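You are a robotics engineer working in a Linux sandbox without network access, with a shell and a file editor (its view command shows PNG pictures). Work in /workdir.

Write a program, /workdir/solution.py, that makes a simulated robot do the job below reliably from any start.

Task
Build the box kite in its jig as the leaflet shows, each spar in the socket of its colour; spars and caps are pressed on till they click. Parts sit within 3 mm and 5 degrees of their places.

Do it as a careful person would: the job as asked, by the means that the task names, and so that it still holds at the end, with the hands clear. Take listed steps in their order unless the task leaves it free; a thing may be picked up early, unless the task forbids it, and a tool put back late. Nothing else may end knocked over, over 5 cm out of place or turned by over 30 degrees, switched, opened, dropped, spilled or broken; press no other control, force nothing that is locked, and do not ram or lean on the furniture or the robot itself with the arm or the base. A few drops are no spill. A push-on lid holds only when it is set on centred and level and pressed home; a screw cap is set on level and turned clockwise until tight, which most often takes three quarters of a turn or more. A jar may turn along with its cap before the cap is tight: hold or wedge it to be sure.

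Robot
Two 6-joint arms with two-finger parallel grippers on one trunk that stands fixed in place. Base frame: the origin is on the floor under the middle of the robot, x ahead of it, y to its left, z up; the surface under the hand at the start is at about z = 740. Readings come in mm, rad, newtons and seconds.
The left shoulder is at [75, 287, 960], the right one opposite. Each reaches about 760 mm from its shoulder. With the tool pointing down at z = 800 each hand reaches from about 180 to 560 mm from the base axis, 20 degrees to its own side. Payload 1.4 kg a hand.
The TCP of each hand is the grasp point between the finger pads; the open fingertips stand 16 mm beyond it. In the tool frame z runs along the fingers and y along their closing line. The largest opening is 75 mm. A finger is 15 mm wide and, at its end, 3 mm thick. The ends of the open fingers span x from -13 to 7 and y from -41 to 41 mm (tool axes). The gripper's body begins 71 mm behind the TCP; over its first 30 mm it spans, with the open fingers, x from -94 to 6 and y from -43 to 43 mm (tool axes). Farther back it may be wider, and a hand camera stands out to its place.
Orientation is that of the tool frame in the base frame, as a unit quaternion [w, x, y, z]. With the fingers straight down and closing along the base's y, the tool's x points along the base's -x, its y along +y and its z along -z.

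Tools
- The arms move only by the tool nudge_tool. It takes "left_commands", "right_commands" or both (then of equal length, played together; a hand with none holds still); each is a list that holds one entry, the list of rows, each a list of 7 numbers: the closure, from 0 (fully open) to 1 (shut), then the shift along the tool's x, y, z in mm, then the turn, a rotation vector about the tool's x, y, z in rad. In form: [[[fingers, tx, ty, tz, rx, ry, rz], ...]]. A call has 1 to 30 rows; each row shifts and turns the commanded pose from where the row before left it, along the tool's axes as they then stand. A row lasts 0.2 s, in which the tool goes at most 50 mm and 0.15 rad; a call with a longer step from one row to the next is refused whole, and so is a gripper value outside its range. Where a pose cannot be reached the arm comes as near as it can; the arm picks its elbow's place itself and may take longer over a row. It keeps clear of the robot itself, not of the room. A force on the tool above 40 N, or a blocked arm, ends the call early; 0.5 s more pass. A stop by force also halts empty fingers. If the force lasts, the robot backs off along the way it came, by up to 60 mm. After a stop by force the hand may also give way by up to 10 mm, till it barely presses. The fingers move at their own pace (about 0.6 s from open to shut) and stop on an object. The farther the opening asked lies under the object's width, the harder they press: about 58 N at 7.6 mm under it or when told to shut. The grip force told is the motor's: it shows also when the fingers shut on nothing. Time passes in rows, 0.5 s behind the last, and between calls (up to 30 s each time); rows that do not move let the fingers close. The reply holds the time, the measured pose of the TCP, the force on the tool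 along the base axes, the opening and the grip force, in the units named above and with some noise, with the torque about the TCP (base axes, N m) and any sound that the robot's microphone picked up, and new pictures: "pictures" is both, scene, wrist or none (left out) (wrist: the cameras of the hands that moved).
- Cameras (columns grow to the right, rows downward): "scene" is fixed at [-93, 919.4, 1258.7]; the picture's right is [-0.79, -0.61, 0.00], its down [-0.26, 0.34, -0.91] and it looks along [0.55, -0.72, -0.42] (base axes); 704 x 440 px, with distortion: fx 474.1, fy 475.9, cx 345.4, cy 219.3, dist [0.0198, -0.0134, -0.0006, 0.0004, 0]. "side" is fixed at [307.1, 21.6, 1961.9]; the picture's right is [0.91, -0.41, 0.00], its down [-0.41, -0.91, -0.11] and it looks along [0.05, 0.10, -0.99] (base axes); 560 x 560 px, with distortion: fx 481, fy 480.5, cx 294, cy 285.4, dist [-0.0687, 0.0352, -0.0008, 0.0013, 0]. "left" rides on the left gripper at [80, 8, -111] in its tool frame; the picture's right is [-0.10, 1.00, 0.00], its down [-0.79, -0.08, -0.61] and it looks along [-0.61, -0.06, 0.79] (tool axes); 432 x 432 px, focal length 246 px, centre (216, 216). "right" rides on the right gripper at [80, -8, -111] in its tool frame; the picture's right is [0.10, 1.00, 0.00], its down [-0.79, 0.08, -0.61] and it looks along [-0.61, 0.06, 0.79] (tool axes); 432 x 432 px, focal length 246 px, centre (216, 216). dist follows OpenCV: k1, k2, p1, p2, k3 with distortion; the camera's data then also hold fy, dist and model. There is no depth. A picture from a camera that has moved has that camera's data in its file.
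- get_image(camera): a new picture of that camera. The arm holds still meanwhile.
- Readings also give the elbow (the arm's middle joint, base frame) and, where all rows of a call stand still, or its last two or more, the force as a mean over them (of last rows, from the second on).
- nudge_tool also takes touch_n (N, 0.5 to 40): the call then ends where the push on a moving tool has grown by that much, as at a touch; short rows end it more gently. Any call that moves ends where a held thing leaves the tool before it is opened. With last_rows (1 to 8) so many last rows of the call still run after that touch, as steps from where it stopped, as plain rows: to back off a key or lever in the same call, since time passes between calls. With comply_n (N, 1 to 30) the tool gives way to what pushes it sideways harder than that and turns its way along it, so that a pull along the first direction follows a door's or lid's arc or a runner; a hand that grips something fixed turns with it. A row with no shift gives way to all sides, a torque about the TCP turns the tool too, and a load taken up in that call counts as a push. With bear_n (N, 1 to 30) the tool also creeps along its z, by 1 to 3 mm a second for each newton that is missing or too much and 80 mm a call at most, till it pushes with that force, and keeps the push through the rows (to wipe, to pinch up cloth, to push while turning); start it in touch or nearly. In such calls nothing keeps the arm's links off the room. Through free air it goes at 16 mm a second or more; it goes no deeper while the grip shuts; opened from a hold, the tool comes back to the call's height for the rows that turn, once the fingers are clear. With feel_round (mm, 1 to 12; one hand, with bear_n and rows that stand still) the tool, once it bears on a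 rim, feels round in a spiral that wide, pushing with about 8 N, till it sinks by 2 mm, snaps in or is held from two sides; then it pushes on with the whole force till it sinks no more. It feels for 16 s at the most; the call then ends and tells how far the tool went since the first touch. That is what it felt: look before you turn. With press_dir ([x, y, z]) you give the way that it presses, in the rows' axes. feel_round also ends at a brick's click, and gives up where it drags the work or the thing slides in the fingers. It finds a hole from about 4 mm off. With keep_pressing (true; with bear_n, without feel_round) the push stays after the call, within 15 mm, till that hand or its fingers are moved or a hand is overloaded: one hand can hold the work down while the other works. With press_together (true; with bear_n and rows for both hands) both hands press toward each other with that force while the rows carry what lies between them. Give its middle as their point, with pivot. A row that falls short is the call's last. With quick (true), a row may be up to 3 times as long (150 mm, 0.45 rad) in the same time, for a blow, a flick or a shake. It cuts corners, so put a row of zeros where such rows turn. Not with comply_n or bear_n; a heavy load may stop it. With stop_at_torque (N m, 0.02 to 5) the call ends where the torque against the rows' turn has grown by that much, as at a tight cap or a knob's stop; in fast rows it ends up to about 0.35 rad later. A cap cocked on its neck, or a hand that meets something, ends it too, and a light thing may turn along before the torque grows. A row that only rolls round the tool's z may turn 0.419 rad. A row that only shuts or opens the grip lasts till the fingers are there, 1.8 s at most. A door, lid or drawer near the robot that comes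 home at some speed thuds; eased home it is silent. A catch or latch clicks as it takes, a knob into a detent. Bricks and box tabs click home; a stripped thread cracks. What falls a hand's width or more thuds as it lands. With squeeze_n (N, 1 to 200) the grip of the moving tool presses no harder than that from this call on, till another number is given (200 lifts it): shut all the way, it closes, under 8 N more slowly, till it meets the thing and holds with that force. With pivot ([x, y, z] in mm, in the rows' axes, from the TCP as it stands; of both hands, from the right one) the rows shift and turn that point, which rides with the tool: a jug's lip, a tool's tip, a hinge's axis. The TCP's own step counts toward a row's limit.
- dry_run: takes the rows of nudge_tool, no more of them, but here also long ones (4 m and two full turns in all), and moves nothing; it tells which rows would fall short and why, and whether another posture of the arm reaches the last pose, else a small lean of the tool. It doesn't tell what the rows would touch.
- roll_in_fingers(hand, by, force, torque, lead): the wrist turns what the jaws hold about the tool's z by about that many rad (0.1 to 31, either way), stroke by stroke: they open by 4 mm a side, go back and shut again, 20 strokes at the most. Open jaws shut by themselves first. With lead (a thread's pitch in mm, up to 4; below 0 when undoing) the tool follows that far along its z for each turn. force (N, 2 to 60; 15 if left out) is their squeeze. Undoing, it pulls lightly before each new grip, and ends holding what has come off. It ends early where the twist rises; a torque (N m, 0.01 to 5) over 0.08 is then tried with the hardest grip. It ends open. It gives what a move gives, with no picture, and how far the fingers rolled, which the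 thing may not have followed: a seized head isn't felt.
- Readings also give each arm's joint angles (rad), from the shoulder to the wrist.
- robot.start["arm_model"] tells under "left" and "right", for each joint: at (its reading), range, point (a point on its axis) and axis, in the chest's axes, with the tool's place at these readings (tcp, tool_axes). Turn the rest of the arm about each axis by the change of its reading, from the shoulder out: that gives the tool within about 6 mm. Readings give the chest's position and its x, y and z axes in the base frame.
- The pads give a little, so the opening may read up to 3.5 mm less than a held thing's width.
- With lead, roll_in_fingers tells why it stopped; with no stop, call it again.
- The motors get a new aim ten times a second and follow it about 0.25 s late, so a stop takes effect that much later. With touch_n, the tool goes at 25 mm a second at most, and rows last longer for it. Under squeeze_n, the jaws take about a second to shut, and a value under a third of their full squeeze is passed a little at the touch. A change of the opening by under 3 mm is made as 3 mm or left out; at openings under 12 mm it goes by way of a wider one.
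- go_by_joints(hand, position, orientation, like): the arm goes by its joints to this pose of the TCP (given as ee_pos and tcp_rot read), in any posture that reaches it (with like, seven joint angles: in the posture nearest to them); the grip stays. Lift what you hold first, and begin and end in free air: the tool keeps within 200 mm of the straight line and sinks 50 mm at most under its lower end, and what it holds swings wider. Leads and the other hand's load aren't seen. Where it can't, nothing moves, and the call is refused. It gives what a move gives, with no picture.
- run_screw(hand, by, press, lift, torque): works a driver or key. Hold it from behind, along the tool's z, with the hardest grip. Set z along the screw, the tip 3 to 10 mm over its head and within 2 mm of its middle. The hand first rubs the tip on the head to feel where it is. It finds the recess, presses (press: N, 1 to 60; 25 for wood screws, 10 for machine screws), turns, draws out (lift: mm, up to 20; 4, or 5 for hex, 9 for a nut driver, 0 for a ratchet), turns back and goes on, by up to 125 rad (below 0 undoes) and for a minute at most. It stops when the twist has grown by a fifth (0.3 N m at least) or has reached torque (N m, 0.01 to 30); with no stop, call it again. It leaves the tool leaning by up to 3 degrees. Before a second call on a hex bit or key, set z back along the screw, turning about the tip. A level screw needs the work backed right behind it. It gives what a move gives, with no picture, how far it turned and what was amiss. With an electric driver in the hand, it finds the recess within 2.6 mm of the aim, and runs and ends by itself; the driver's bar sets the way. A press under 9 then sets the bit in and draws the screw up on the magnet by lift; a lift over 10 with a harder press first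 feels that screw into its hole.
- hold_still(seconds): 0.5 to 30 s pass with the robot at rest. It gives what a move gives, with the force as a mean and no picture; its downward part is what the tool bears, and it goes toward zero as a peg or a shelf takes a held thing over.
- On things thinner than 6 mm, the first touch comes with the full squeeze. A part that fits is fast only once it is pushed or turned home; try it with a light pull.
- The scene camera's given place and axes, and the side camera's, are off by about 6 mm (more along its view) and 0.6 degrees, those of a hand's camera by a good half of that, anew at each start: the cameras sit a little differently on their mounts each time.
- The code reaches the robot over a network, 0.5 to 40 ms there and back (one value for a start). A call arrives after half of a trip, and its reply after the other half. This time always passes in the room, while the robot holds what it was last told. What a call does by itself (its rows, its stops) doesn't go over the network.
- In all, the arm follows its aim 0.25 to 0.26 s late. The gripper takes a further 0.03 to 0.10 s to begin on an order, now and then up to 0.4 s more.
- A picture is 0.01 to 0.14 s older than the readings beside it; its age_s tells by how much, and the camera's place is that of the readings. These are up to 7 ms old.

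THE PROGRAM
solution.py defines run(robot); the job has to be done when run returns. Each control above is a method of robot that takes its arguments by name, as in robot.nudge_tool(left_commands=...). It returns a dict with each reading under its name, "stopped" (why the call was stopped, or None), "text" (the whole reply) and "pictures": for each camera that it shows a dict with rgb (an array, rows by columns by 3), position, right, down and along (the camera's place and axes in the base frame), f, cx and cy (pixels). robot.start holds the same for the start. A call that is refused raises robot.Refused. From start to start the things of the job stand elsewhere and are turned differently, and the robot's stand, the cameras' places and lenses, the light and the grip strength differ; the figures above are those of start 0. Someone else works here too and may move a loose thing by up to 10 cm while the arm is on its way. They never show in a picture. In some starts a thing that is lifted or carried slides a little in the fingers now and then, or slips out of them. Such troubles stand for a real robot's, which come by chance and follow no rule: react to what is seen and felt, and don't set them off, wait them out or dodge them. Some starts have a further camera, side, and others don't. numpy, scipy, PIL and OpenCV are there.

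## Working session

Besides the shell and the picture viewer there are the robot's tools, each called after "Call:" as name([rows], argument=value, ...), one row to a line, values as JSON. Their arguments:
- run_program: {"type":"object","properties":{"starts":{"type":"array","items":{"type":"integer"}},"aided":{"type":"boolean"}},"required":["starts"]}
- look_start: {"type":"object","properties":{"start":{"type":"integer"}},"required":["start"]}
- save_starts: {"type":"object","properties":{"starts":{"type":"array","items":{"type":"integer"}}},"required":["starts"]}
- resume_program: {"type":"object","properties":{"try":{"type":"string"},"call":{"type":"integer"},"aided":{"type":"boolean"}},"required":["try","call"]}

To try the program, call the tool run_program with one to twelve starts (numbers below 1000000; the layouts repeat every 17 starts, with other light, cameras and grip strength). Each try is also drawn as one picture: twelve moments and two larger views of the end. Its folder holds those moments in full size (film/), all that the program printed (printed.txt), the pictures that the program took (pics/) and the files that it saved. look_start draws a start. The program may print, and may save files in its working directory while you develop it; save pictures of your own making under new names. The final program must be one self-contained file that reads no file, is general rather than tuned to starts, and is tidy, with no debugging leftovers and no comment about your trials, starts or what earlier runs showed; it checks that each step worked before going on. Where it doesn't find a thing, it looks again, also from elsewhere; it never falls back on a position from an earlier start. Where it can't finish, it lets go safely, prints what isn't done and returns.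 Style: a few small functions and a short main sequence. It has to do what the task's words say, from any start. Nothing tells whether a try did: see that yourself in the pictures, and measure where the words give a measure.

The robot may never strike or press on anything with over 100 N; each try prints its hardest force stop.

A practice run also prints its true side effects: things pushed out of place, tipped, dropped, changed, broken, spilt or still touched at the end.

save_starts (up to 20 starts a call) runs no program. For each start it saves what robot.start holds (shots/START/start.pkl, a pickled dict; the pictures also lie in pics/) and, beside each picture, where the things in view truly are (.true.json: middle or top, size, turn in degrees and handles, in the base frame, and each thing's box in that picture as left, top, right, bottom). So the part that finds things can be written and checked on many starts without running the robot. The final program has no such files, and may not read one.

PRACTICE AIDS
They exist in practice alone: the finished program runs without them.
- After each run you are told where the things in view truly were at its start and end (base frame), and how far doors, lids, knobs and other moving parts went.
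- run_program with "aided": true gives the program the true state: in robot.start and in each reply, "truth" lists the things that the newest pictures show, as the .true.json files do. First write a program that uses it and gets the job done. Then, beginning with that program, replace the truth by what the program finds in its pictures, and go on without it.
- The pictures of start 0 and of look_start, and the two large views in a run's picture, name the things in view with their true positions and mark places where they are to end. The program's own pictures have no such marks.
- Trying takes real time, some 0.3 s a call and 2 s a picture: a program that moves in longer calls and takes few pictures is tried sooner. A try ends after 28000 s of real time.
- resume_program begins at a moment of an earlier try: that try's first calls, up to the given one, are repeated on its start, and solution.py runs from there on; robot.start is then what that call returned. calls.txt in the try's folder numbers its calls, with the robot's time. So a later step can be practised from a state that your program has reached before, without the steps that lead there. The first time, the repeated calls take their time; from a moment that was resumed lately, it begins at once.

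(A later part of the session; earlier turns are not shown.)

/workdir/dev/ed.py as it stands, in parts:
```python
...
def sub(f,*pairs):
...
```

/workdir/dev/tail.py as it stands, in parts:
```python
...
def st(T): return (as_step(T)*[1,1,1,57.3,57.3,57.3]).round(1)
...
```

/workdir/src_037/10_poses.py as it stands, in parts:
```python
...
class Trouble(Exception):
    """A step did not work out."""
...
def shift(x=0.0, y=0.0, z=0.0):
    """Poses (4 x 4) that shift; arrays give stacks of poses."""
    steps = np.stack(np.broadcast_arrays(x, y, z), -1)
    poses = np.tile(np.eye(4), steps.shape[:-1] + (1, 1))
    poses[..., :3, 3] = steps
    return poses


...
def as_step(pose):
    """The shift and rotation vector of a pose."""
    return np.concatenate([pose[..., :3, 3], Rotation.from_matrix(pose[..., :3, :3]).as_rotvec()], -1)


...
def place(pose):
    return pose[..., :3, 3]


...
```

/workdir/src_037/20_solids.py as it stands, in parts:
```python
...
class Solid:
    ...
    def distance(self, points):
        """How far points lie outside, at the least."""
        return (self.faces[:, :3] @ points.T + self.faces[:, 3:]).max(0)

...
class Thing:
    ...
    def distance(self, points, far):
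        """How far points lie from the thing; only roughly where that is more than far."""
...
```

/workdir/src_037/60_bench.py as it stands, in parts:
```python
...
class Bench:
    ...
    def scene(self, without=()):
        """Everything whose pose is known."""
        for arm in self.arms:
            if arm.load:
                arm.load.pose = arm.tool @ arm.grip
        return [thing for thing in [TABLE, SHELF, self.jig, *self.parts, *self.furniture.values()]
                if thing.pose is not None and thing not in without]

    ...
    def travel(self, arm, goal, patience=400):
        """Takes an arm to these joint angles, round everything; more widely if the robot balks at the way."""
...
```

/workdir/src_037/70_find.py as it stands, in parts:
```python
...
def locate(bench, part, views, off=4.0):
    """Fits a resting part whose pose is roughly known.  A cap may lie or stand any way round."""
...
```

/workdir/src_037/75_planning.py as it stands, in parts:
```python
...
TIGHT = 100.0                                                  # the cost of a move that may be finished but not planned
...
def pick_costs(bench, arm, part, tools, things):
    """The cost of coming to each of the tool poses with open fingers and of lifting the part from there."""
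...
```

```bash
cd /workdir/dev; pkill -f mem.log; python3 - <<'P'
from ed import sub
sub('80',
"""    p0 = part.pose  # dev
    locate(bench, part, views, 10.0)
    print('  relook', len(views), (place(part.pose @ hold) - place(p0 @ hold)).round(1), st(inv(p0) @ part.pose)[3:], round(part.support, 2), part.sighted, end=' ')  # dev
""",
"""    p0 = part.pose  # dev
    unturned = shift(*-part.middle) @ part.pose
    locate(bench, part, views, 10.0)
    print('  relook', len(views), (place(part.pose @ hold) - place(p0 @ hold)).round(1), st(inv(p0) @ part.pose)[3:], round(part.support, 2), part.sighted, end=' ')  # dev
""",
("""    if (norm(as_step(inv(tool) @ part.pose @ hold)[3:]) > 0.3""", """

def take_hold"""),
"""    poses = np.array([part.pose, shift(*part.middle) @ unturned])          # the fingers turn a cap a little as they shut
    costs = pick_costs(bench, arm, part, poses @ hold, bench.scene()) + (0, 0.2 if part.kind == 'cap' else np.inf)
    if norm(as_step(inv(tool) @ part.pose @ hold)[3:]) > 0.3 or np.isinf(costs.min()):
        raise Trouble('the %s lies otherwise than it seemed' % part.name)
    if costs.argmin(): print('  unturned', costs)  # dev
    part.pose = poses[costs.argmin()]
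""",
"norm(seen.middle - part.middle) < 4:", "norm(seen.middle - part.middle) < 6:")
sub('75',
"""        worth += np.interp(cell.distance(ends, 60), (15, 16, 60), (TIGHT, 3, 0)) - room / 6
""",
"""        worth += np.interp(cell.distance(ends, 60), (15, 16, 60), (TIGHT, 3, 0)) - room / 6
        worth += np.maximum(stretch(bench, ends) - 630, 0) / 10
""",
"""    room = 25.0 * np.any([norm((ends - place(arm.base))[:, :2], axis=1) < 680 for arm in bench.arms], 0)
""",
"""    room = 25.0 * (stretch(bench, ends) < 680)
""",
"""def rake_strokes(""",
'''def stretch(bench, points):
    """How far points lie from the nearer shoulder, seen from above."""
    return np.min([norm((points - place(arm.base))[:, :2], axis=1) for arm in bench.arms], 0)


def rake_strokes(''')
sub('60', "def travel(self, arm, goal, patience=400):", "def travel(self, arm, goal, patience=1500):")
P
cd ..; dev/build.sh ""; cat src/20_solids.py src/40_seeing.py src/45_search.py
```

```text
1785 lines
# ---------------------------------------------------------------- solids

class Solid:
    """A convex piece of a thing.  Its outline is sought in pictures only if it has a material."""

    def __init__(self, corners, material=None):
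        self.corners, self.material = np.array(corners, float), material
        hull = ConvexHull(self.corners)
        self.faces = np.unique(hull.equations.round(5), axis=0)
        self.middle = self.corners.mean(0)
        self.radius = norm(self.corners - self.middle, axis=1).max()
        edges = []
        for i, k in np.ndindex(hull.neighbors.shape):
            j = hull.neighbors[i, k]
            if material and j > i and hull.equations[i, :3] @ hull.equations[j, :3] < 0.9999:
                a, b = self.corners[np.delete(hull.simplices[i], k)]
                count = max(1, int(norm(b - a) / 2.5))
                edges += [(a + (b - a) * (n + 0.5) / count, unit(b - a), hull.equations[i, :3], hull.equations[j, :3])
                          for n in range(count)]
        self.edges = np.reshape(edges, (-1, 4, 3))

    def outline(self, eye):
        """The edge samples (point, direction, two face normals) that bound the solid as the eye sees it."""
        facing = np.einsum('nij,nj->ni', self.edges[:, 2:], eye - self.edges[:, 0]) > 0
        return self.edges[facing[:, 0] != facing[:, 1]]

    def distance(self, points):
        """How far points lie outside, at the least."""
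        return (self.faces[:, :3] @ points.T + self.faces[:, 3:]).max(0)

    def hides(self, eye, points, grow):
        """Which points the solid, grown by so much, hides from the eye."""
        height = self.faces[:, :3] @ eye + self.faces[:, 3] - grow
        slope = (points - eye) @ self.faces[:, :3].T + 1e-12
        crossing = -height / slope
        return np.where(slope < 0, crossing, 0).max(1, initial=0) < np.where(slope > 0, crossing, 1).min(1, initial=1)


def lathe(profile, material=None, at=(0, 0)):
    """A solid turned about an upright axis, from (radius, z) pairs."""
    angles = np.linspace(0, 2 * np.pi, 20 if material else 10, endpoint=False)
    return Solid([(at[0] + r * np.cos(a), at[1] + r * np.sin(a), z) for r, z in profile for a in angles], material)


def rod(radius, low, high, material=None, at=(0, 0)):
    return lathe([(radius, low), (radius, high)], material, at)


def block(x, y, z, material=None, yaw=0.0):
    """A box between pairs of bounds, turned about z."""
    return Solid(apply(turn('z', yaw), list(itertools.product(x, y, z))), material)


class Thing:
    """Solids that move together.  The pose is None while it isn't known."""

    def __init__(self, name, solids, pose=None):
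        self.name, self.solids, self.pose = name, solids, pose
        self.corners = np.vstack([solid.corners for solid in solids])
        self.low, self.high = self.corners.min(0), self.corners.max(0)

    def at(self, pose):
        """A copy of the thing in another pose."""
        twin = copy.copy(self)
        twin.pose = pose
        return twin

    def distance(self, points, far):
        """How far points lie from the thing; only roughly where that is more than far."""
        back = inv(self.pose)
        local = back[:3, :3] @ points.T + back[:3, 3:]
        gaps = np.maximum(self.low[:, None] - local, local - self.high[:, None]).max(0)
        near = gaps < far
        if near.any():
            gaps[near] = np.min([solid.distance(local.T[near]) for solid in self.solids], 0)
        return gaps

    def hides(self, eye, points, grow):
        back = inv(self.pose)
        eye, points = apply(back, eye)[0], apply(back, points)
        rays, hidden = unit(points - eye), np.zeros(len(points), bool)
        for solid in self.solids:
            way = solid.middle - eye
            near = way @ way - np.maximum(rays @ way, 0)**2 < (solid.radius + grow)**2
            if near.any():
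                hidden[near] |= solid.hides(eye, points[near], grow)
        return hidden

    def outline(self, eye):
        """Points on the outline, the edge's direction and the outward direction at each, and their materials."""
        local_eye = apply(inv(self.pose), eye)[0]
        pieces = [solid.outline(local_eye) for solid in self.solids]
        materials = np.repeat([solid.material or '' for solid in self.solids], [len(piece) for piece in pieces])
        edges = np.concatenate(pieces) @ self.pose[:3, :3].T
        return edges[:, 0] + place(self.pose), edges[:, 1], edges[:, 2] + edges[:, 3], materials

    def probes(self):
        """Points inside the thing, each with its material and a weight, by which to recognise it."""
        found = []
        for solid in self.solids:
            if solid.material not in (None, 'board'):
                length = np.ptp(solid.corners[:, 2])
                found += [(solid.middle + (0, 0, z * length), solid.material, 0.3 if solid.material == 'pale' else 1.0)
                          for z in ((-0.38, 0.38) if length > 40 else (0,))]
        total = sum(weight for _, _, weight in found)
        return [(point, material, weight / total) for point, material, weight in found]
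# ---------------------------------------------------------------- seeing

# log(R/G), log(G/B) and log brightness against the table's: the mean and the spread of each
MATERIALS = {
    'red': ((1.15, 0.1, -0.4), (0.38, 0.25, 1.5)), 'yellow': ((0.2, 1.4, 0.0), (0.12, 0.42, 1.2)),
    'green': ((-0.6, 0.55, -0.4), (0.28, 0.22, 1.2)), 'blue': ((-0.38, -0.58, -0.35), (0.25, 0.3, 1.2)),
    'black': ((0.02, 0.03, -0.9), (0.1, 0.13, 0.55)), 'pale': ((0.165, 0.43, 0.27), (0.06, 0.09, 0.33)),
    'board': ((0.21, 0.42, 0.1), (0.06, 0.1, 0.35)), 'table': ((0.135, 0.29, -0.1), (0.06, 0.09, 0.6)),
    'dark': ((0.3, 0.23, -0.35), (0.08, 0.1, 0.45)), 'paper': ((0.02, 0.05, 0.6), (0.06, 0.08, 0.45))}


def likeness(tones, material):
    """How much tones look like a material, from 0 to 1."""
    mean, spread = MATERIALS[material]
    return np.exp(-0.5 * (((tones - np.float32(mean)) / np.float32(spread))**2).sum(-1))


def sample(image, pixels, how=cv2.INTER_LINEAR):
    return cv2.remap(image, pixels.astype(np.float32), None, how)


class View:
    """A hand camera's picture, with how the arms and the things stood when it was taken."""

    def __init__(self, arm, picture, arms):
        self.arm, self.rgb = arm, picture['rgb']
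        self.focal, self.centre = picture['f'], np.array([picture['cx'], picture['cy']]) - 0.5
        self.stances = {each: (each.reading, each.play, each.gap) for each in arms}
        self.lab = cv2.cvtColor(self.rgb.astype(np.float32) / 255, cv2.COLOR_RGB2Lab)
        self.refresh()

    def refresh(self):
        """Works out again all that depends on the arms' calibration."""
        joints = {arm: arm.true_joints(reading, play) for arm, (reading, play, _) in self.stances.items()}
        self.robot = [piece for arm in joints for piece in arm.body(joints[arm], self.stances[arm][2], arm is self.arm)]
        self.tool = link_poses(self.arm.base, joints[self.arm])[-1]
        self.camera = self.tool @ self.arm.mount
        red, green, blue = np.moveaxis(np.log(self.rgb / self.arm.cast + 6, dtype=np.float32), -1, 0)
        self.tones = np.stack([red - green, green - blue, (red + green + blue) / 3], -1)
        mean, spread = MATERIALS['table']
        wood = (abs(self.tones[..., :2] - mean[:2]) < spread[:2]).all(-1) & (self.tones[..., 2] > 3.7)
        self.tones[..., 2] -= np.percentile(self.tones[..., 2][wood], 60) if wood.sum() > 2000 else 4.8

    def project(self, points):
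        local = apply(inv(self.camera), points)
        return local[:, :2] / np.maximum(local[:, 2:], 1e-3) * self.focal + self.centre

    def sees(self, points, things):
        """Which points are in the picture and hidden neither by the robot nor by these things."""
        pixels = self.project(points)
        seen = ((pixels > 3) & (pixels < np.array(self.rgb.shape[1::-1]) - 4)).all(1)
        for thing, grow in [(piece, 1.5) for piece in self.robot] + [(thing, 0.4) for thing in things]:
            seen[seen] = ~thing.hides(place(self.camera), points[seen], grow)
        return seen

    def past(self, things):
        """A picture that is 255 where the camera looks past the robot and these things, and else 0."""
        rows, columns = self.rgb.shape[:2]
        down, right = grid(np.arange(3.5, rows, 8), np.arange(3.5, columns, 8))
        ends = apply(self.camera, 900 * np.c_[(np.c_[right, down] - self.centre) / self.focal, np.ones(len(down))])
        hidden = np.any([piece.hides(place(self.camera), ends, 5) for piece in self.robot + things], 0)
        return cv2.resize(np.uint8(255 * ~hidden).reshape(rows // 8, -1), (columns, rows))

    def edges(self, thing, others, reach, slide):
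        """Looks across the thing's visible outline, slid by some pixels, for edges of its colours.

        Gives the points, their outward directions in the picture, and rows of offsets with a score for each.
        """
        eye = place(self.camera)
        points, along, outward, materials = thing.outline(eye)
        seen = self.sees(points + 1.5 * unit(eye - points), others) & ~thing.hides(eye, points, -0.15)
        points, along, outward, materials = points[seen], along[seen], outward[seen], materials[seen]
        steps = np.arange(-reach - 2, reach + 2.1, 0.5)
        if not len(points):
            return points, np.zeros((0, 2)), np.zeros((0, len(steps) - 8)), np.zeros((0, len(steps) - 8))
        pixels = self.project(points)
        lengthwise = unit(self.project(points + 0.1 * along) - pixels)
        across = lengthwise[:, ::-1] * (1, -1)
        across *= np.sign(((self.project(points + 0.1 * outward) - pixels) * across).sum(1))[:, None]
        lines = (pixels + slide)[:, None] + steps[:, None] * across[:, None]
        lab, tones = (sum(sample(image, lines + k * lengthwise[:, None], cv2.INTER_CUBIC) for k in (-1, 0, 1)) / 3
                      for image in (self.lab, self.tones))
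        slope = norm((lab[:, 4:] + lab[:, 3:-1] - lab[:, 1:-3] - lab[:, :-4]) * (0.3, 0.5, 0.5), axis=2)
        before, here, after = slope[:, 1:-3], slope[:, 2:-2], slope[:, 3:-1]
        like = np.zeros(tones.shape[:2])
        for material in set(materials):
            like[materials == material] = likeness(tones[materials == material], material)
        inside, outside = np.maximum(like[:, :-8], like[:, 1:-7]), like[:, 8:]
        scores = (here > before) * (here >= after) * np.clip((here - 1.5) / 6, 0, 1)
        scores *= 0.05 + 0.95 * np.sqrt(inside) * inside / (inside + outside + 0.02)
        offsets = steps[4:-4] + np.clip(0.25 * (before - after) / np.minimum(before - 2 * here + after, -1e-6), -1, 1)
        return points, across, offsets, scores

    def pull(self, points, across):
        """How many pixels along `across` each point's image goes for a millimetre along x, y and z."""
        local = apply(inv(self.camera), points)
        ways = np.c_[across, -(across * local[:, :2]).sum(1) / local[:, 2]] * self.focal / local[:, 2:]
        return ways @ self.camera[:3, :3].T


def fit(doubts, views, scene, reach=8.0, slack=0.7):
    """Moves things till their outlines lie on the edges in the views.

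    A doubt is a thing, a frame, and how far the thing may be off along and round that frame's axes.  Each view
    may be off by `slack` pixels.  Each thing gets its `support`, the share of its outline that was found, `sighted`,
    the number of outline points in view, and its `doubt`, the covariance that is left in that frame.
    """
    starts = [thing.pose for thing, _, _ in doubts]
    scale = np.concatenate([spread for _, _, spread in doubts]
                           + [(each, each, 0.2) for each in np.broadcast_to(slack, len(views))])
    first, state = 6 * len(doubts), np.zeros(len(scale))
    for span in [span for span in (reach, reach / 2, reach / 4) if span > 2] + [2.0]:
        rows = []
        for (i, (thing, frame, _)), (j, view) in itertools.product(enumerate(doubts), enumerate(views)):
            own = slice(first + 3 * j, first + 3 * j + 3)
            *slide, swell = state[own] * scale[own]
            points, across, offsets, scores = view.edges(thing, [t for t in scene if t is not thing], span, slide)
            pull = view.pull(points, across)
            effect = np.zeros((len(points), len(scale)))
            effect[:, 6 * i:6 * i + 3] = pull @ frame[:3, :3]
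            effect[:, 6 * i + 3:6 * i + 6] = np.cross(points - place(frame), pull) @ frame[:3, :3]
            effect[:, own] = np.c_[across, np.ones(len(points))]
            rows.append((effect * scale, offsets - swell, scores, np.full(len(points), i),
                         np.full(len(points), 150 / (150 + len(points)))))
        effect, offsets, scores, owner, share = map(np.concatenate, zip(*rows))
        change = np.zeros(len(scale))
        for width in np.geomspace(span / 2, max(span / 6, 0.6), 10):
            votes = scores * np.exp(-0.5 * ((offsets - (effect @ change)[:, None]) / width)**2)
            found = votes.sum(1) + 1e-9
            weighted = effect.T * share * found / (found + 0.3) / width**2
            information = weighted @ effect + np.eye(len(scale))
            change = np.linalg.solve(information, weighted @ ((votes * offsets).sum(1) / found) - state)
        state += change
        for i, (thing, frame, _) in enumerate(doubts):
            own = slice(6 * i, 6 * i + 6)
            thing.pose = frame @ from_step(state[own] * scale[own]) @ inv(frame) @ starts[i]
            thing.sighted = (owner == i).sum()
            thing.support = np.minimum(2.5 * found[owner == i], 1).sum() / (thing.sighted + 3)
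            thing.doubt = (inv(information) * np.outer(scale, scale))[own, own]
# ---------------------------------------------------------------- searching the table

MAP_STEP = 3.0
MAP_X, MAP_Y = np.arange(190, 940, MAP_STEP), np.arange(-720, 720, MAP_STEP)


def read_map(values, points):
    cells = np.clip(np.rint((points[..., :2] - (MAP_X[0], MAP_Y[0])) / MAP_STEP).astype(int), 0, np.array(values.shape) - 1)
    return values[cells[..., 0], cells[..., 1]]


def depth_inside(region):
    return MAP_STEP * (ndimage.distance_transform_edt(region) - ndimage.distance_transform_edt(~region))


class Evidence:
    """Maps of where, at some height over the table, the views agree on a material.  Known things are left out."""

    def __init__(self, views, known=()):
        self.views, self.maps = views, {}
        self.pictures = {None: [view.past([SHELF, *known]) for view in views]}

    def layers(self, material, height):
        """For each view its likeness to the material, laid out on the map, and how well it sees each place."""
        if material not in self.pictures:
            self.pictures[material] = [np.uint8(255.9 * likeness(view.tones, material)) for view in self.views]
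        for view, like, clear in zip(self.views, self.pictures[material], self.pictures[None]):
            plane = inv(view.camera)[:3] @ [[0, MAP_STEP, MAP_X[0]], [MAP_STEP, 0, MAP_Y[0]], [0, 0, height], [0, 0, 1]]
            lens = np.array([[view.focal, 0, view.centre[0]], [0, view.focal, view.centre[1]], [0, 0, 1]])
            depth = np.float32(plane[2, 0] * np.arange(len(MAP_Y)) + plane[2, 1] * np.arange(len(MAP_X))[:, None]
                               + plane[2, 2])
            like, clear = (cv2.warpPerspective(np.float32(image) / 255, lens @ plane, depth.shape[::-1],
                                               flags=cv2.INTER_LINEAR | cv2.WARP_INVERSE_MAP) for image in (like, clear))
            yield like, clear * (depth > 60) * 400 / np.maximum(depth, 200)

    def map(self, material, height, tolerance):
        key = material, 4 * round(height / 4), tolerance
        if key not in self.maps:
            likes, weights = map(np.array, zip(*self.layers(material, key[1])))
            mean = (likes * weights).sum(0) / (weights.sum(0) + 0.7)
            mean = cv2.GaussianBlur(mean, (0, 0), 0.7) - cv2.blur(mean, (19, 19))
            self.maps[key] = ndimage.maximum_filter(mean, 1 + 2 * int(tolerance / MAP_STEP))
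        return self.maps[key]

    def guesses(self, thing, rests, count, tolerance=3.0):
        """The likeliest poses of a thing, each one of the resting poses shifted over the table."""
        best, which = np.zeros((2, len(MAP_X), len(MAP_Y)), np.float32)
        for k, rest in enumerate(rests):
            score = np.zeros_like(best)
            for point, material, weight in thing.probes():
                x, y, z = apply(rest, point)[0]
                score += weight * cv2.warpAffine(self.map(material, z, tolerance),
                                                 np.array([[1, 0, -y / MAP_STEP], [0, 1, -x / MAP_STEP]]),
                                                 score.shape[::-1], flags=cv2.INTER_NEAREST)
            score = cv2.GaussianBlur(score, (0, 0), 1)
            best, which = np.maximum(best, score), np.where(score > best, k, which)
        peaks = np.argwhere((best == ndimage.maximum_filter(best, 9)) & (best > 0.03))
        peaks = sorted(peaks, key=lambda peak: -best[tuple(peak)])[:count]
        return [shift(MAP_X[i], MAP_Y[j]) @ rests[int(which[i, j])] for i, j in peaks]


class Tabletop:
    """Where the table is, with steep hills for the arms to keep clear of wherever it shows something unknown."""

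    name, pose, SLOPE, TOP = 'tabletop', np.eye(4), 2.5, TABLE_Z + 270

    def __init__(self, views, known):
        likes, weights = map(np.array, zip(*Evidence(views, known).layers('table', TABLE_Z)))
        patches = ndimage.label(ndimage.binary_opening(((likes - 0.5) * weights).sum(0) > 0.2, np.ones((5, 5))))[0]
        bare = np.argwhere((patches > 0) & (np.bincount(patches.ravel())[patches] > 400))
        table = cv2.fillConvexPoly(np.zeros(patches.shape, np.uint8), cv2.convexHull(bare[:, ::-1]), 1) > 0
        strange = ndimage.uniform_filter(((0.35 - likes) * weights).sum(0), 3) > 0.1
        strange[:bare[:, 0].min() + 5] = False                                    # the floor before the table
        for cell in [thing for thing in known if 'cell' in thing.name]:           # it tints the table round it
            spots = np.c_[np.argwhere(strange) * MAP_STEP + (MAP_X[0], MAP_Y[0]), [cell.middle[2]] * strange.sum()]
            strange[strange] = cell.distance(spots, 50) > 50
        strange = ndimage.binary_opening(ndimage.binary_fill_holes(strange), np.ones((11, 11)))
        self.heights, self.depths = TABLE_Z + 15 + self.SLOPE * depth_inside(strange), depth_inside(table)

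    def inland(self, points):
        """How far points lie inside the table's edges."""
        return read_map(self.depths, points)

    def distance(self, points, far):
        over = points[:, 2] - read_map(self.heights, points)
        return np.maximum(over / np.hypot(1, self.SLOPE), points[:, 2] - self.TOP)

    def hides(self, eye, points, grow):
        return np.zeros(len(points), bool)
```

```bash
cd /workdir; cat src/65_calibrate.py src/70_find.py
```

```text
# ---------------------------------------------------------------- learning the arms' errors

# for the left hand: its bearing from the shoulder, its heading, how far out it is, its lean
SURVEY = [(0.7, 0.3, 230, -0.2), (0.4, 0.1, 330, 0.2), (0.2, 1.0, 260, -0.1), (0, 0, 200, -0.15),
          (-0.1, -0.6, 330, 0.15), (-0.5, 0.3, 340, 0.2), (-0.7, -0.7, 240, -0.2), (-1.1, -0.4, 300, -0.2),
          (-0.8, -0.2, 400, 0.3), (-0.7, -1.2, 370, 0.1)]


def survey(bench, scatter=0.0):
    """Pictures of the whole table, taken from high above its near edge."""
    views = []
    for arm in bench.arms:
        bench.park(bench.other(arm))
        arm.opening, sign = OPEN, SIDES[arm.side]
        for bearing, heading, out, lean in bench.random.normal(SURVEY, scatter * np.array([0.15, 0.2, 20, 0.1])):
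            tool = (arm.base @ turn('z', sign * bearing) @ shift(out, 0, 90)
                    @ turn('z', sign * (heading - bearing)) @ turn('y', np.pi - lean))
            joints = np.clip(arm.reach(shift(z=[0, 25, 50]) @ tool)[0], JOINT_LOW + 0.1, JOINT_HIGH - 0.1)
            clear = bench.clearance(arm, joints, OPEN, bench.scene()).min(0) > MARGIN
            if clear.any():
                views.append(bench.look(arm, joints[clear][0]))
    return views


def calibrate_camera(arm, views):
    """Finds the camera's colour cast and its place on the hand from how it sees the grey fingers."""
    view = copy.copy(next(view for view in views if view.arm is arm))
    view.rgb = np.uint8(np.percentile([each.rgb for each in views if each.arm is arm], 60, axis=0))
    view.lab = cv2.cvtColor(np.float32(view.rgb) / 255, cv2.COLOR_RGB2Lab)
    column, row = view.project(apply(view.tool, (-10, 0, -85)))[0].astype(int)
    grey = view.rgb[row - 30:row + 30, column - 60:column + 60].mean((0, 1))
    arm.cast = grey / grey.mean()
    view.refresh()
    view.robot = []
    fingers = Thing('fingers', [Solid((solid.corners + (0, OPEN / 2, 0)) * (1, sign, 1), 'black')
                                for solid in FINGER.solids for sign in (1, -1)] + PALM.solids, view.tool)
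    fit([(fingers, view.camera, (2, 2, 5, 0.004, 0.004, 0.004))], [view], [], reach=24, slack=0.01)
    arm.mount = inv(fingers.pose) @ view.camera
    arm.mount_guess = arm.mount, np.linalg.cholesky(fingers.doubt + np.diag([0.04] * 3 + [1e-6] * 3))


def sight_jig(bench, view, off):
    """The jig, which may be off by so much, as one view alone shows it; or None."""
    view.refresh()
    guesses = ([bench.jig.pose] if bench.jig.pose is not None else
               Evidence([view]).guesses(bench.jig, shift(z=SOCKET_Z) @ turn('z', np.arange(0, 6.28, 0.08)), 1, 6))
    for guess in guesses:
        jig = bench.jig.at(guess)
        fit([(jig, guess, np.repeat((off, off / 200), 3))], [view], bench.scene([bench.jig]), reach=off, slack=0.1)
        sockets = apply(jig.pose, [(x, y, 2) for x, y in CORNERS.values()])
        if jig.support > 0.5 and view.sees(sockets, bench.scene([bench.jig])).sum() >= 3:
            weights = inv(np.linalg.cholesky(jig.doubt + np.diag([0.06] * 3 + [4e-6] * 3)))
            return view, inv(view.camera) @ jig.pose, weights
    return None


def calibrate_arms(bench, views, off):
    """Finds the errors of both arms, and the jig's pose, with which all views of the jig agree best."""
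    sightings = [sighting for sighting in (sight_jig(bench, view, off) for view in views) if sighting]
    if {view.arm for view, _, _ in sightings} != set(bench.arms):
        raise Trouble('the jig is not seen by both hands')
    first = np.median([as_step(view.camera @ seen) for view, seen, _ in sightings], 0) * (1, 1, 0, 0, 0, 1)
    data = [list(map(np.array, zip(*[(*view.stances[arm][:2], seen, weights)
                                     for view, seen, weights in sightings if view.arm is arm]))) for arm in bench.arms]

    def misfit(values):
        bench.jig.pose = shift(z=SOCKET_Z) @ from_step(first + values[:6] * (50, 50, 0.01, 0.001, 0.001, 0.3))
        errors = [values]
        for arm, own, (readings, plays, seen, weights) in zip(bench.arms, values[7:].reshape(2, 4, 6), data):
            arm.offsets = own[0] * (0.008, 0.01, 0.01, 0.06, 0.03, 0.06)
            arm.base = (shift((WRIST + HAND[2]) * arm.offsets[3], 0, 10 * values[6]) @ arm.given_base
                        @ from_step(own[1] * (4, 3, 3, 0.003, 0.015, 0)))
            arm.sag = SAG * (1 + 0.5 * own[2])
            arm.mount = arm.mount_guess[0] @ from_step(arm.mount_guess[1] @ own[3])
            jigs = link_poses(arm.base, arm.true_joints(readings, plays))[-1] @ arm.mount @ seen
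            errors.append(np.einsum('nij,nj->ni', weights, as_step(inv(bench.jig.pose) @ jigs)).ravel())
        return np.concatenate(errors)

    left = misfit(least_squares(misfit, np.zeros(55), loss='soft_l1', f_scale=2, max_nfev=40).x)
    print('cal', [len(d[0]) for d in data], len(views), 'rms', np.sqrt((left[55:]**2).mean()).round(2), np.abs(left).max().round(1), as_step(bench.jig.pose).round(3), [np.degrees(arm.offsets).round(2) for arm in bench.arms])  # dev
    for view in views:
        view.refresh()


def close_views(bench, arm, count):
    """Pictures of the jig from postures that differ as much as they can."""
    bench.park(bench.other(arm))
    joints, _ = bench.viewpoints(arm, place(bench.jig.pose), (230, 400), roll=1.5)
    chosen = [arm.joints]
    for _ in range(count):
        chosen.append(joints[np.min([travel_length(joints, each) for each in chosen], 0).argmax()])
    views, chosen = [], chosen[1:]
    while chosen:
        views.append(bench.look(arm, chosen.pop(travel_length(np.array(chosen), arm.joints).argmin())))
    return views
# ---------------------------------------------------------------- finding things

def resting_poses(part):
    """The ways in which a part may stand or lie on the table, over the origin."""
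    def lying(count, tilt=np.pi / 2):
        return (shift(z=TABLE_Z + part.high[0] + 1) @ turn('z', np.linspace(0, 2 * np.pi, count, endpoint=False))
                @ turn('y', tilt) @ shift(z=-part.height / 2))

    if part.kind in FRAMES:
        return [shift(z=TABLE_Z) @ turn('z', np.linspace(0, np.pi / 2, 24, endpoint=False))]
    if part.kind == 'cap':
        return [lying(1, np.radians([90, 123]))]
    return [shift(z=[TABLE_Z + 8]), lying({'spar': 150, 'tube': 30}[part.kind])]


def nearest_views(bench, part, views, count):
    points = apply(part.pose, [point for point, _, _ in part.probes()])
    worth = [view.sees(points, bench.scene([part])).mean() / norm(place(view.camera) - part.middle) for view in views]
    return [views[k] for k in np.argsort(worth)[::-1][:count] if worth[k] > 0]


def refine(bench, part, views, off=4.0):
    """Fits a resting part, which may be off by so much, to the views."""
    tilt, yaw = {'spar': (0.04, 0.04), 'tube': (0.04, 0.1), 'cap': (0.15, 0.4)}.get(part.kind, (0.002, 0.06))
    part.support = 0.0
    if views:
        fit([(part, shift(*part.middle), (off, off, 1.3, tilt, tilt, yaw))], views, bench.scene(), reach=3 + off)


def best_fit(part, guesses, improve, favour):
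    """Gives the part the best of the poses that `improve` makes of the guesses; the first guess is favoured."""
    tries = []
    for part.pose in guesses:
        improve()
        tries.append((part.support + favour * (not tries), part.support, part.pose))
    _, part.support, part.pose = max(tries, key=lambda each: each[0])


def locate(bench, part, views, off=4.0):
    """Fits a resting part whose pose is roughly known.  A cap may lie or stand any way round."""
    refine(bench, part, views, off)
    if part.kind == 'cap':
        turns = turn('z', np.radians([0, 60, 120, 180, 240, 300, 0, 0])) @ turn('y', [1.8] * 6 + [0, np.pi])
        guesses = [part.pose, *shift(*part.middle) @ turns @ shift(z=-part.height / 2)]
        best_fit(part, guesses, lambda: refine(bench, part, views, 3.0), 0.02)


def find(bench, parts, evidence):
    """Gives poses to as many of these like parts, where they have none, as the evidence shows."""
    def accept(least):
        for support, pose, middle in sorted(found, key=lambda each: -each[0]):
            if missing and support > least and all(part in missing or norm(part.middle - middle) > 12 for part in parts):
                missing.pop().pose = pose
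        return not missing

    scout, found, missing = copy.copy(parts[0]), [], [part for part in parts if part.pose is None]
    enough, tabletop = 0.62 if scout.kind == 'tube' else 0.5, bench.furniture.get('tabletop')
    passable = ['rack', 'board'] + ['tabletop'] * (scout.kind in FRAMES)
    solid = bench.scene([TABLE] + [bench.furniture.get(name) for name in passable])
    for rests in resting_poses(scout):
        guesses = [] if accept(enough + 0.08) else evidence.guesses(scout, rests, 60, 6 if scout.kind == 'spar' else 3)
        guesses = [pose for pose in guesses if not tabletop or tabletop.inland(place(pose)) > -scout.height / 2 - 15]
        for pose in [pose for pose in guesses if bench.part_clearance(scout, pose[None], solid)[0] > -3][:15]:
            if not accept(enough + 0.08):
                scout.pose = pose
                views = nearest_views(bench, scout, evidence.views, 6)
                locate(bench, scout, views)
                found.append((scout.support * len(views) / (len(views) + 0.5), scout.pose, scout.middle))
    print('  find', scout.name, len(found), [(round(float(s), 2), m.round().astype(int).tolist()) for s, _, m in sorted(found, key=lambda each: -each[0])[:len(parts) + 1]])  # dev
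    accept(enough)


def find_holder(bench, name, solids, parts, views):
    """Adds the stand in which these parts stand in a row to the furniture."""
    feet = np.array([place(part.pose)[:2] for part in parts if part.pose[2, 2] > 0.9])
    if len(feet) > 1:
        along = np.linalg.svd(feet - feet.mean(0))[2][0]
        tries = [Thing(name, solids, shift(*feet.mean(0), TABLE_Z) @ turn('z', yaw - np.arctan2(*along)))
                 for yaw in (0, np.pi)]
        for holder in tries:
            fit([(holder, holder.pose, (4, 4, 0.5, 0.001, 0.001, 0.05))], views, bench.scene([bench.furniture.get(name)]))
        bench.furniture[name] = max(tries, key=lambda holder: holder.support)


def find_loose_parts(bench, views, kinds=tuple(KINDS)):
    """Looks in the views for all parts of these kinds whose pose isn't known."""
    names = dict.fromkeys(part.name for part in bench.missing() if part.kind in kinds)
    known = [part for part in bench.parts if part.pose is not None and (part.seat is not None or part.kind == 'cell')]
    evidence = names and Evidence(views, known)
    for name in names:
        find(bench, [part for part in bench.parts if part.name == name and part.seat is None], evidence)


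def take_stock(bench, views):
    """Checks the loose parts that are known, and finds the others, their stands and whatever else is on the table."""
    for part in bench.loose():
        refine(bench, part, nearest_views(bench, part, views, 8))
        if part.support < 0.5:
            print('  gone', part.name, part.middle.round(), round(part.support, 2))  # dev
            part.lose()
    find_loose_parts(bench, views, ['cell'])
    find_loose_parts(bench, views, ['spar', 'cross', 'tube'])
    for name, solids, kind in (('rack', rack_solids(), 'spar'), ('board', board_solids(), 'tube')):
        find_holder(bench, name, solids, bench.loose(kind), views)
    bench.furniture['tabletop'] = Tabletop(views, bench.scene([TABLE]))
    find_loose_parts(bench, views)
```

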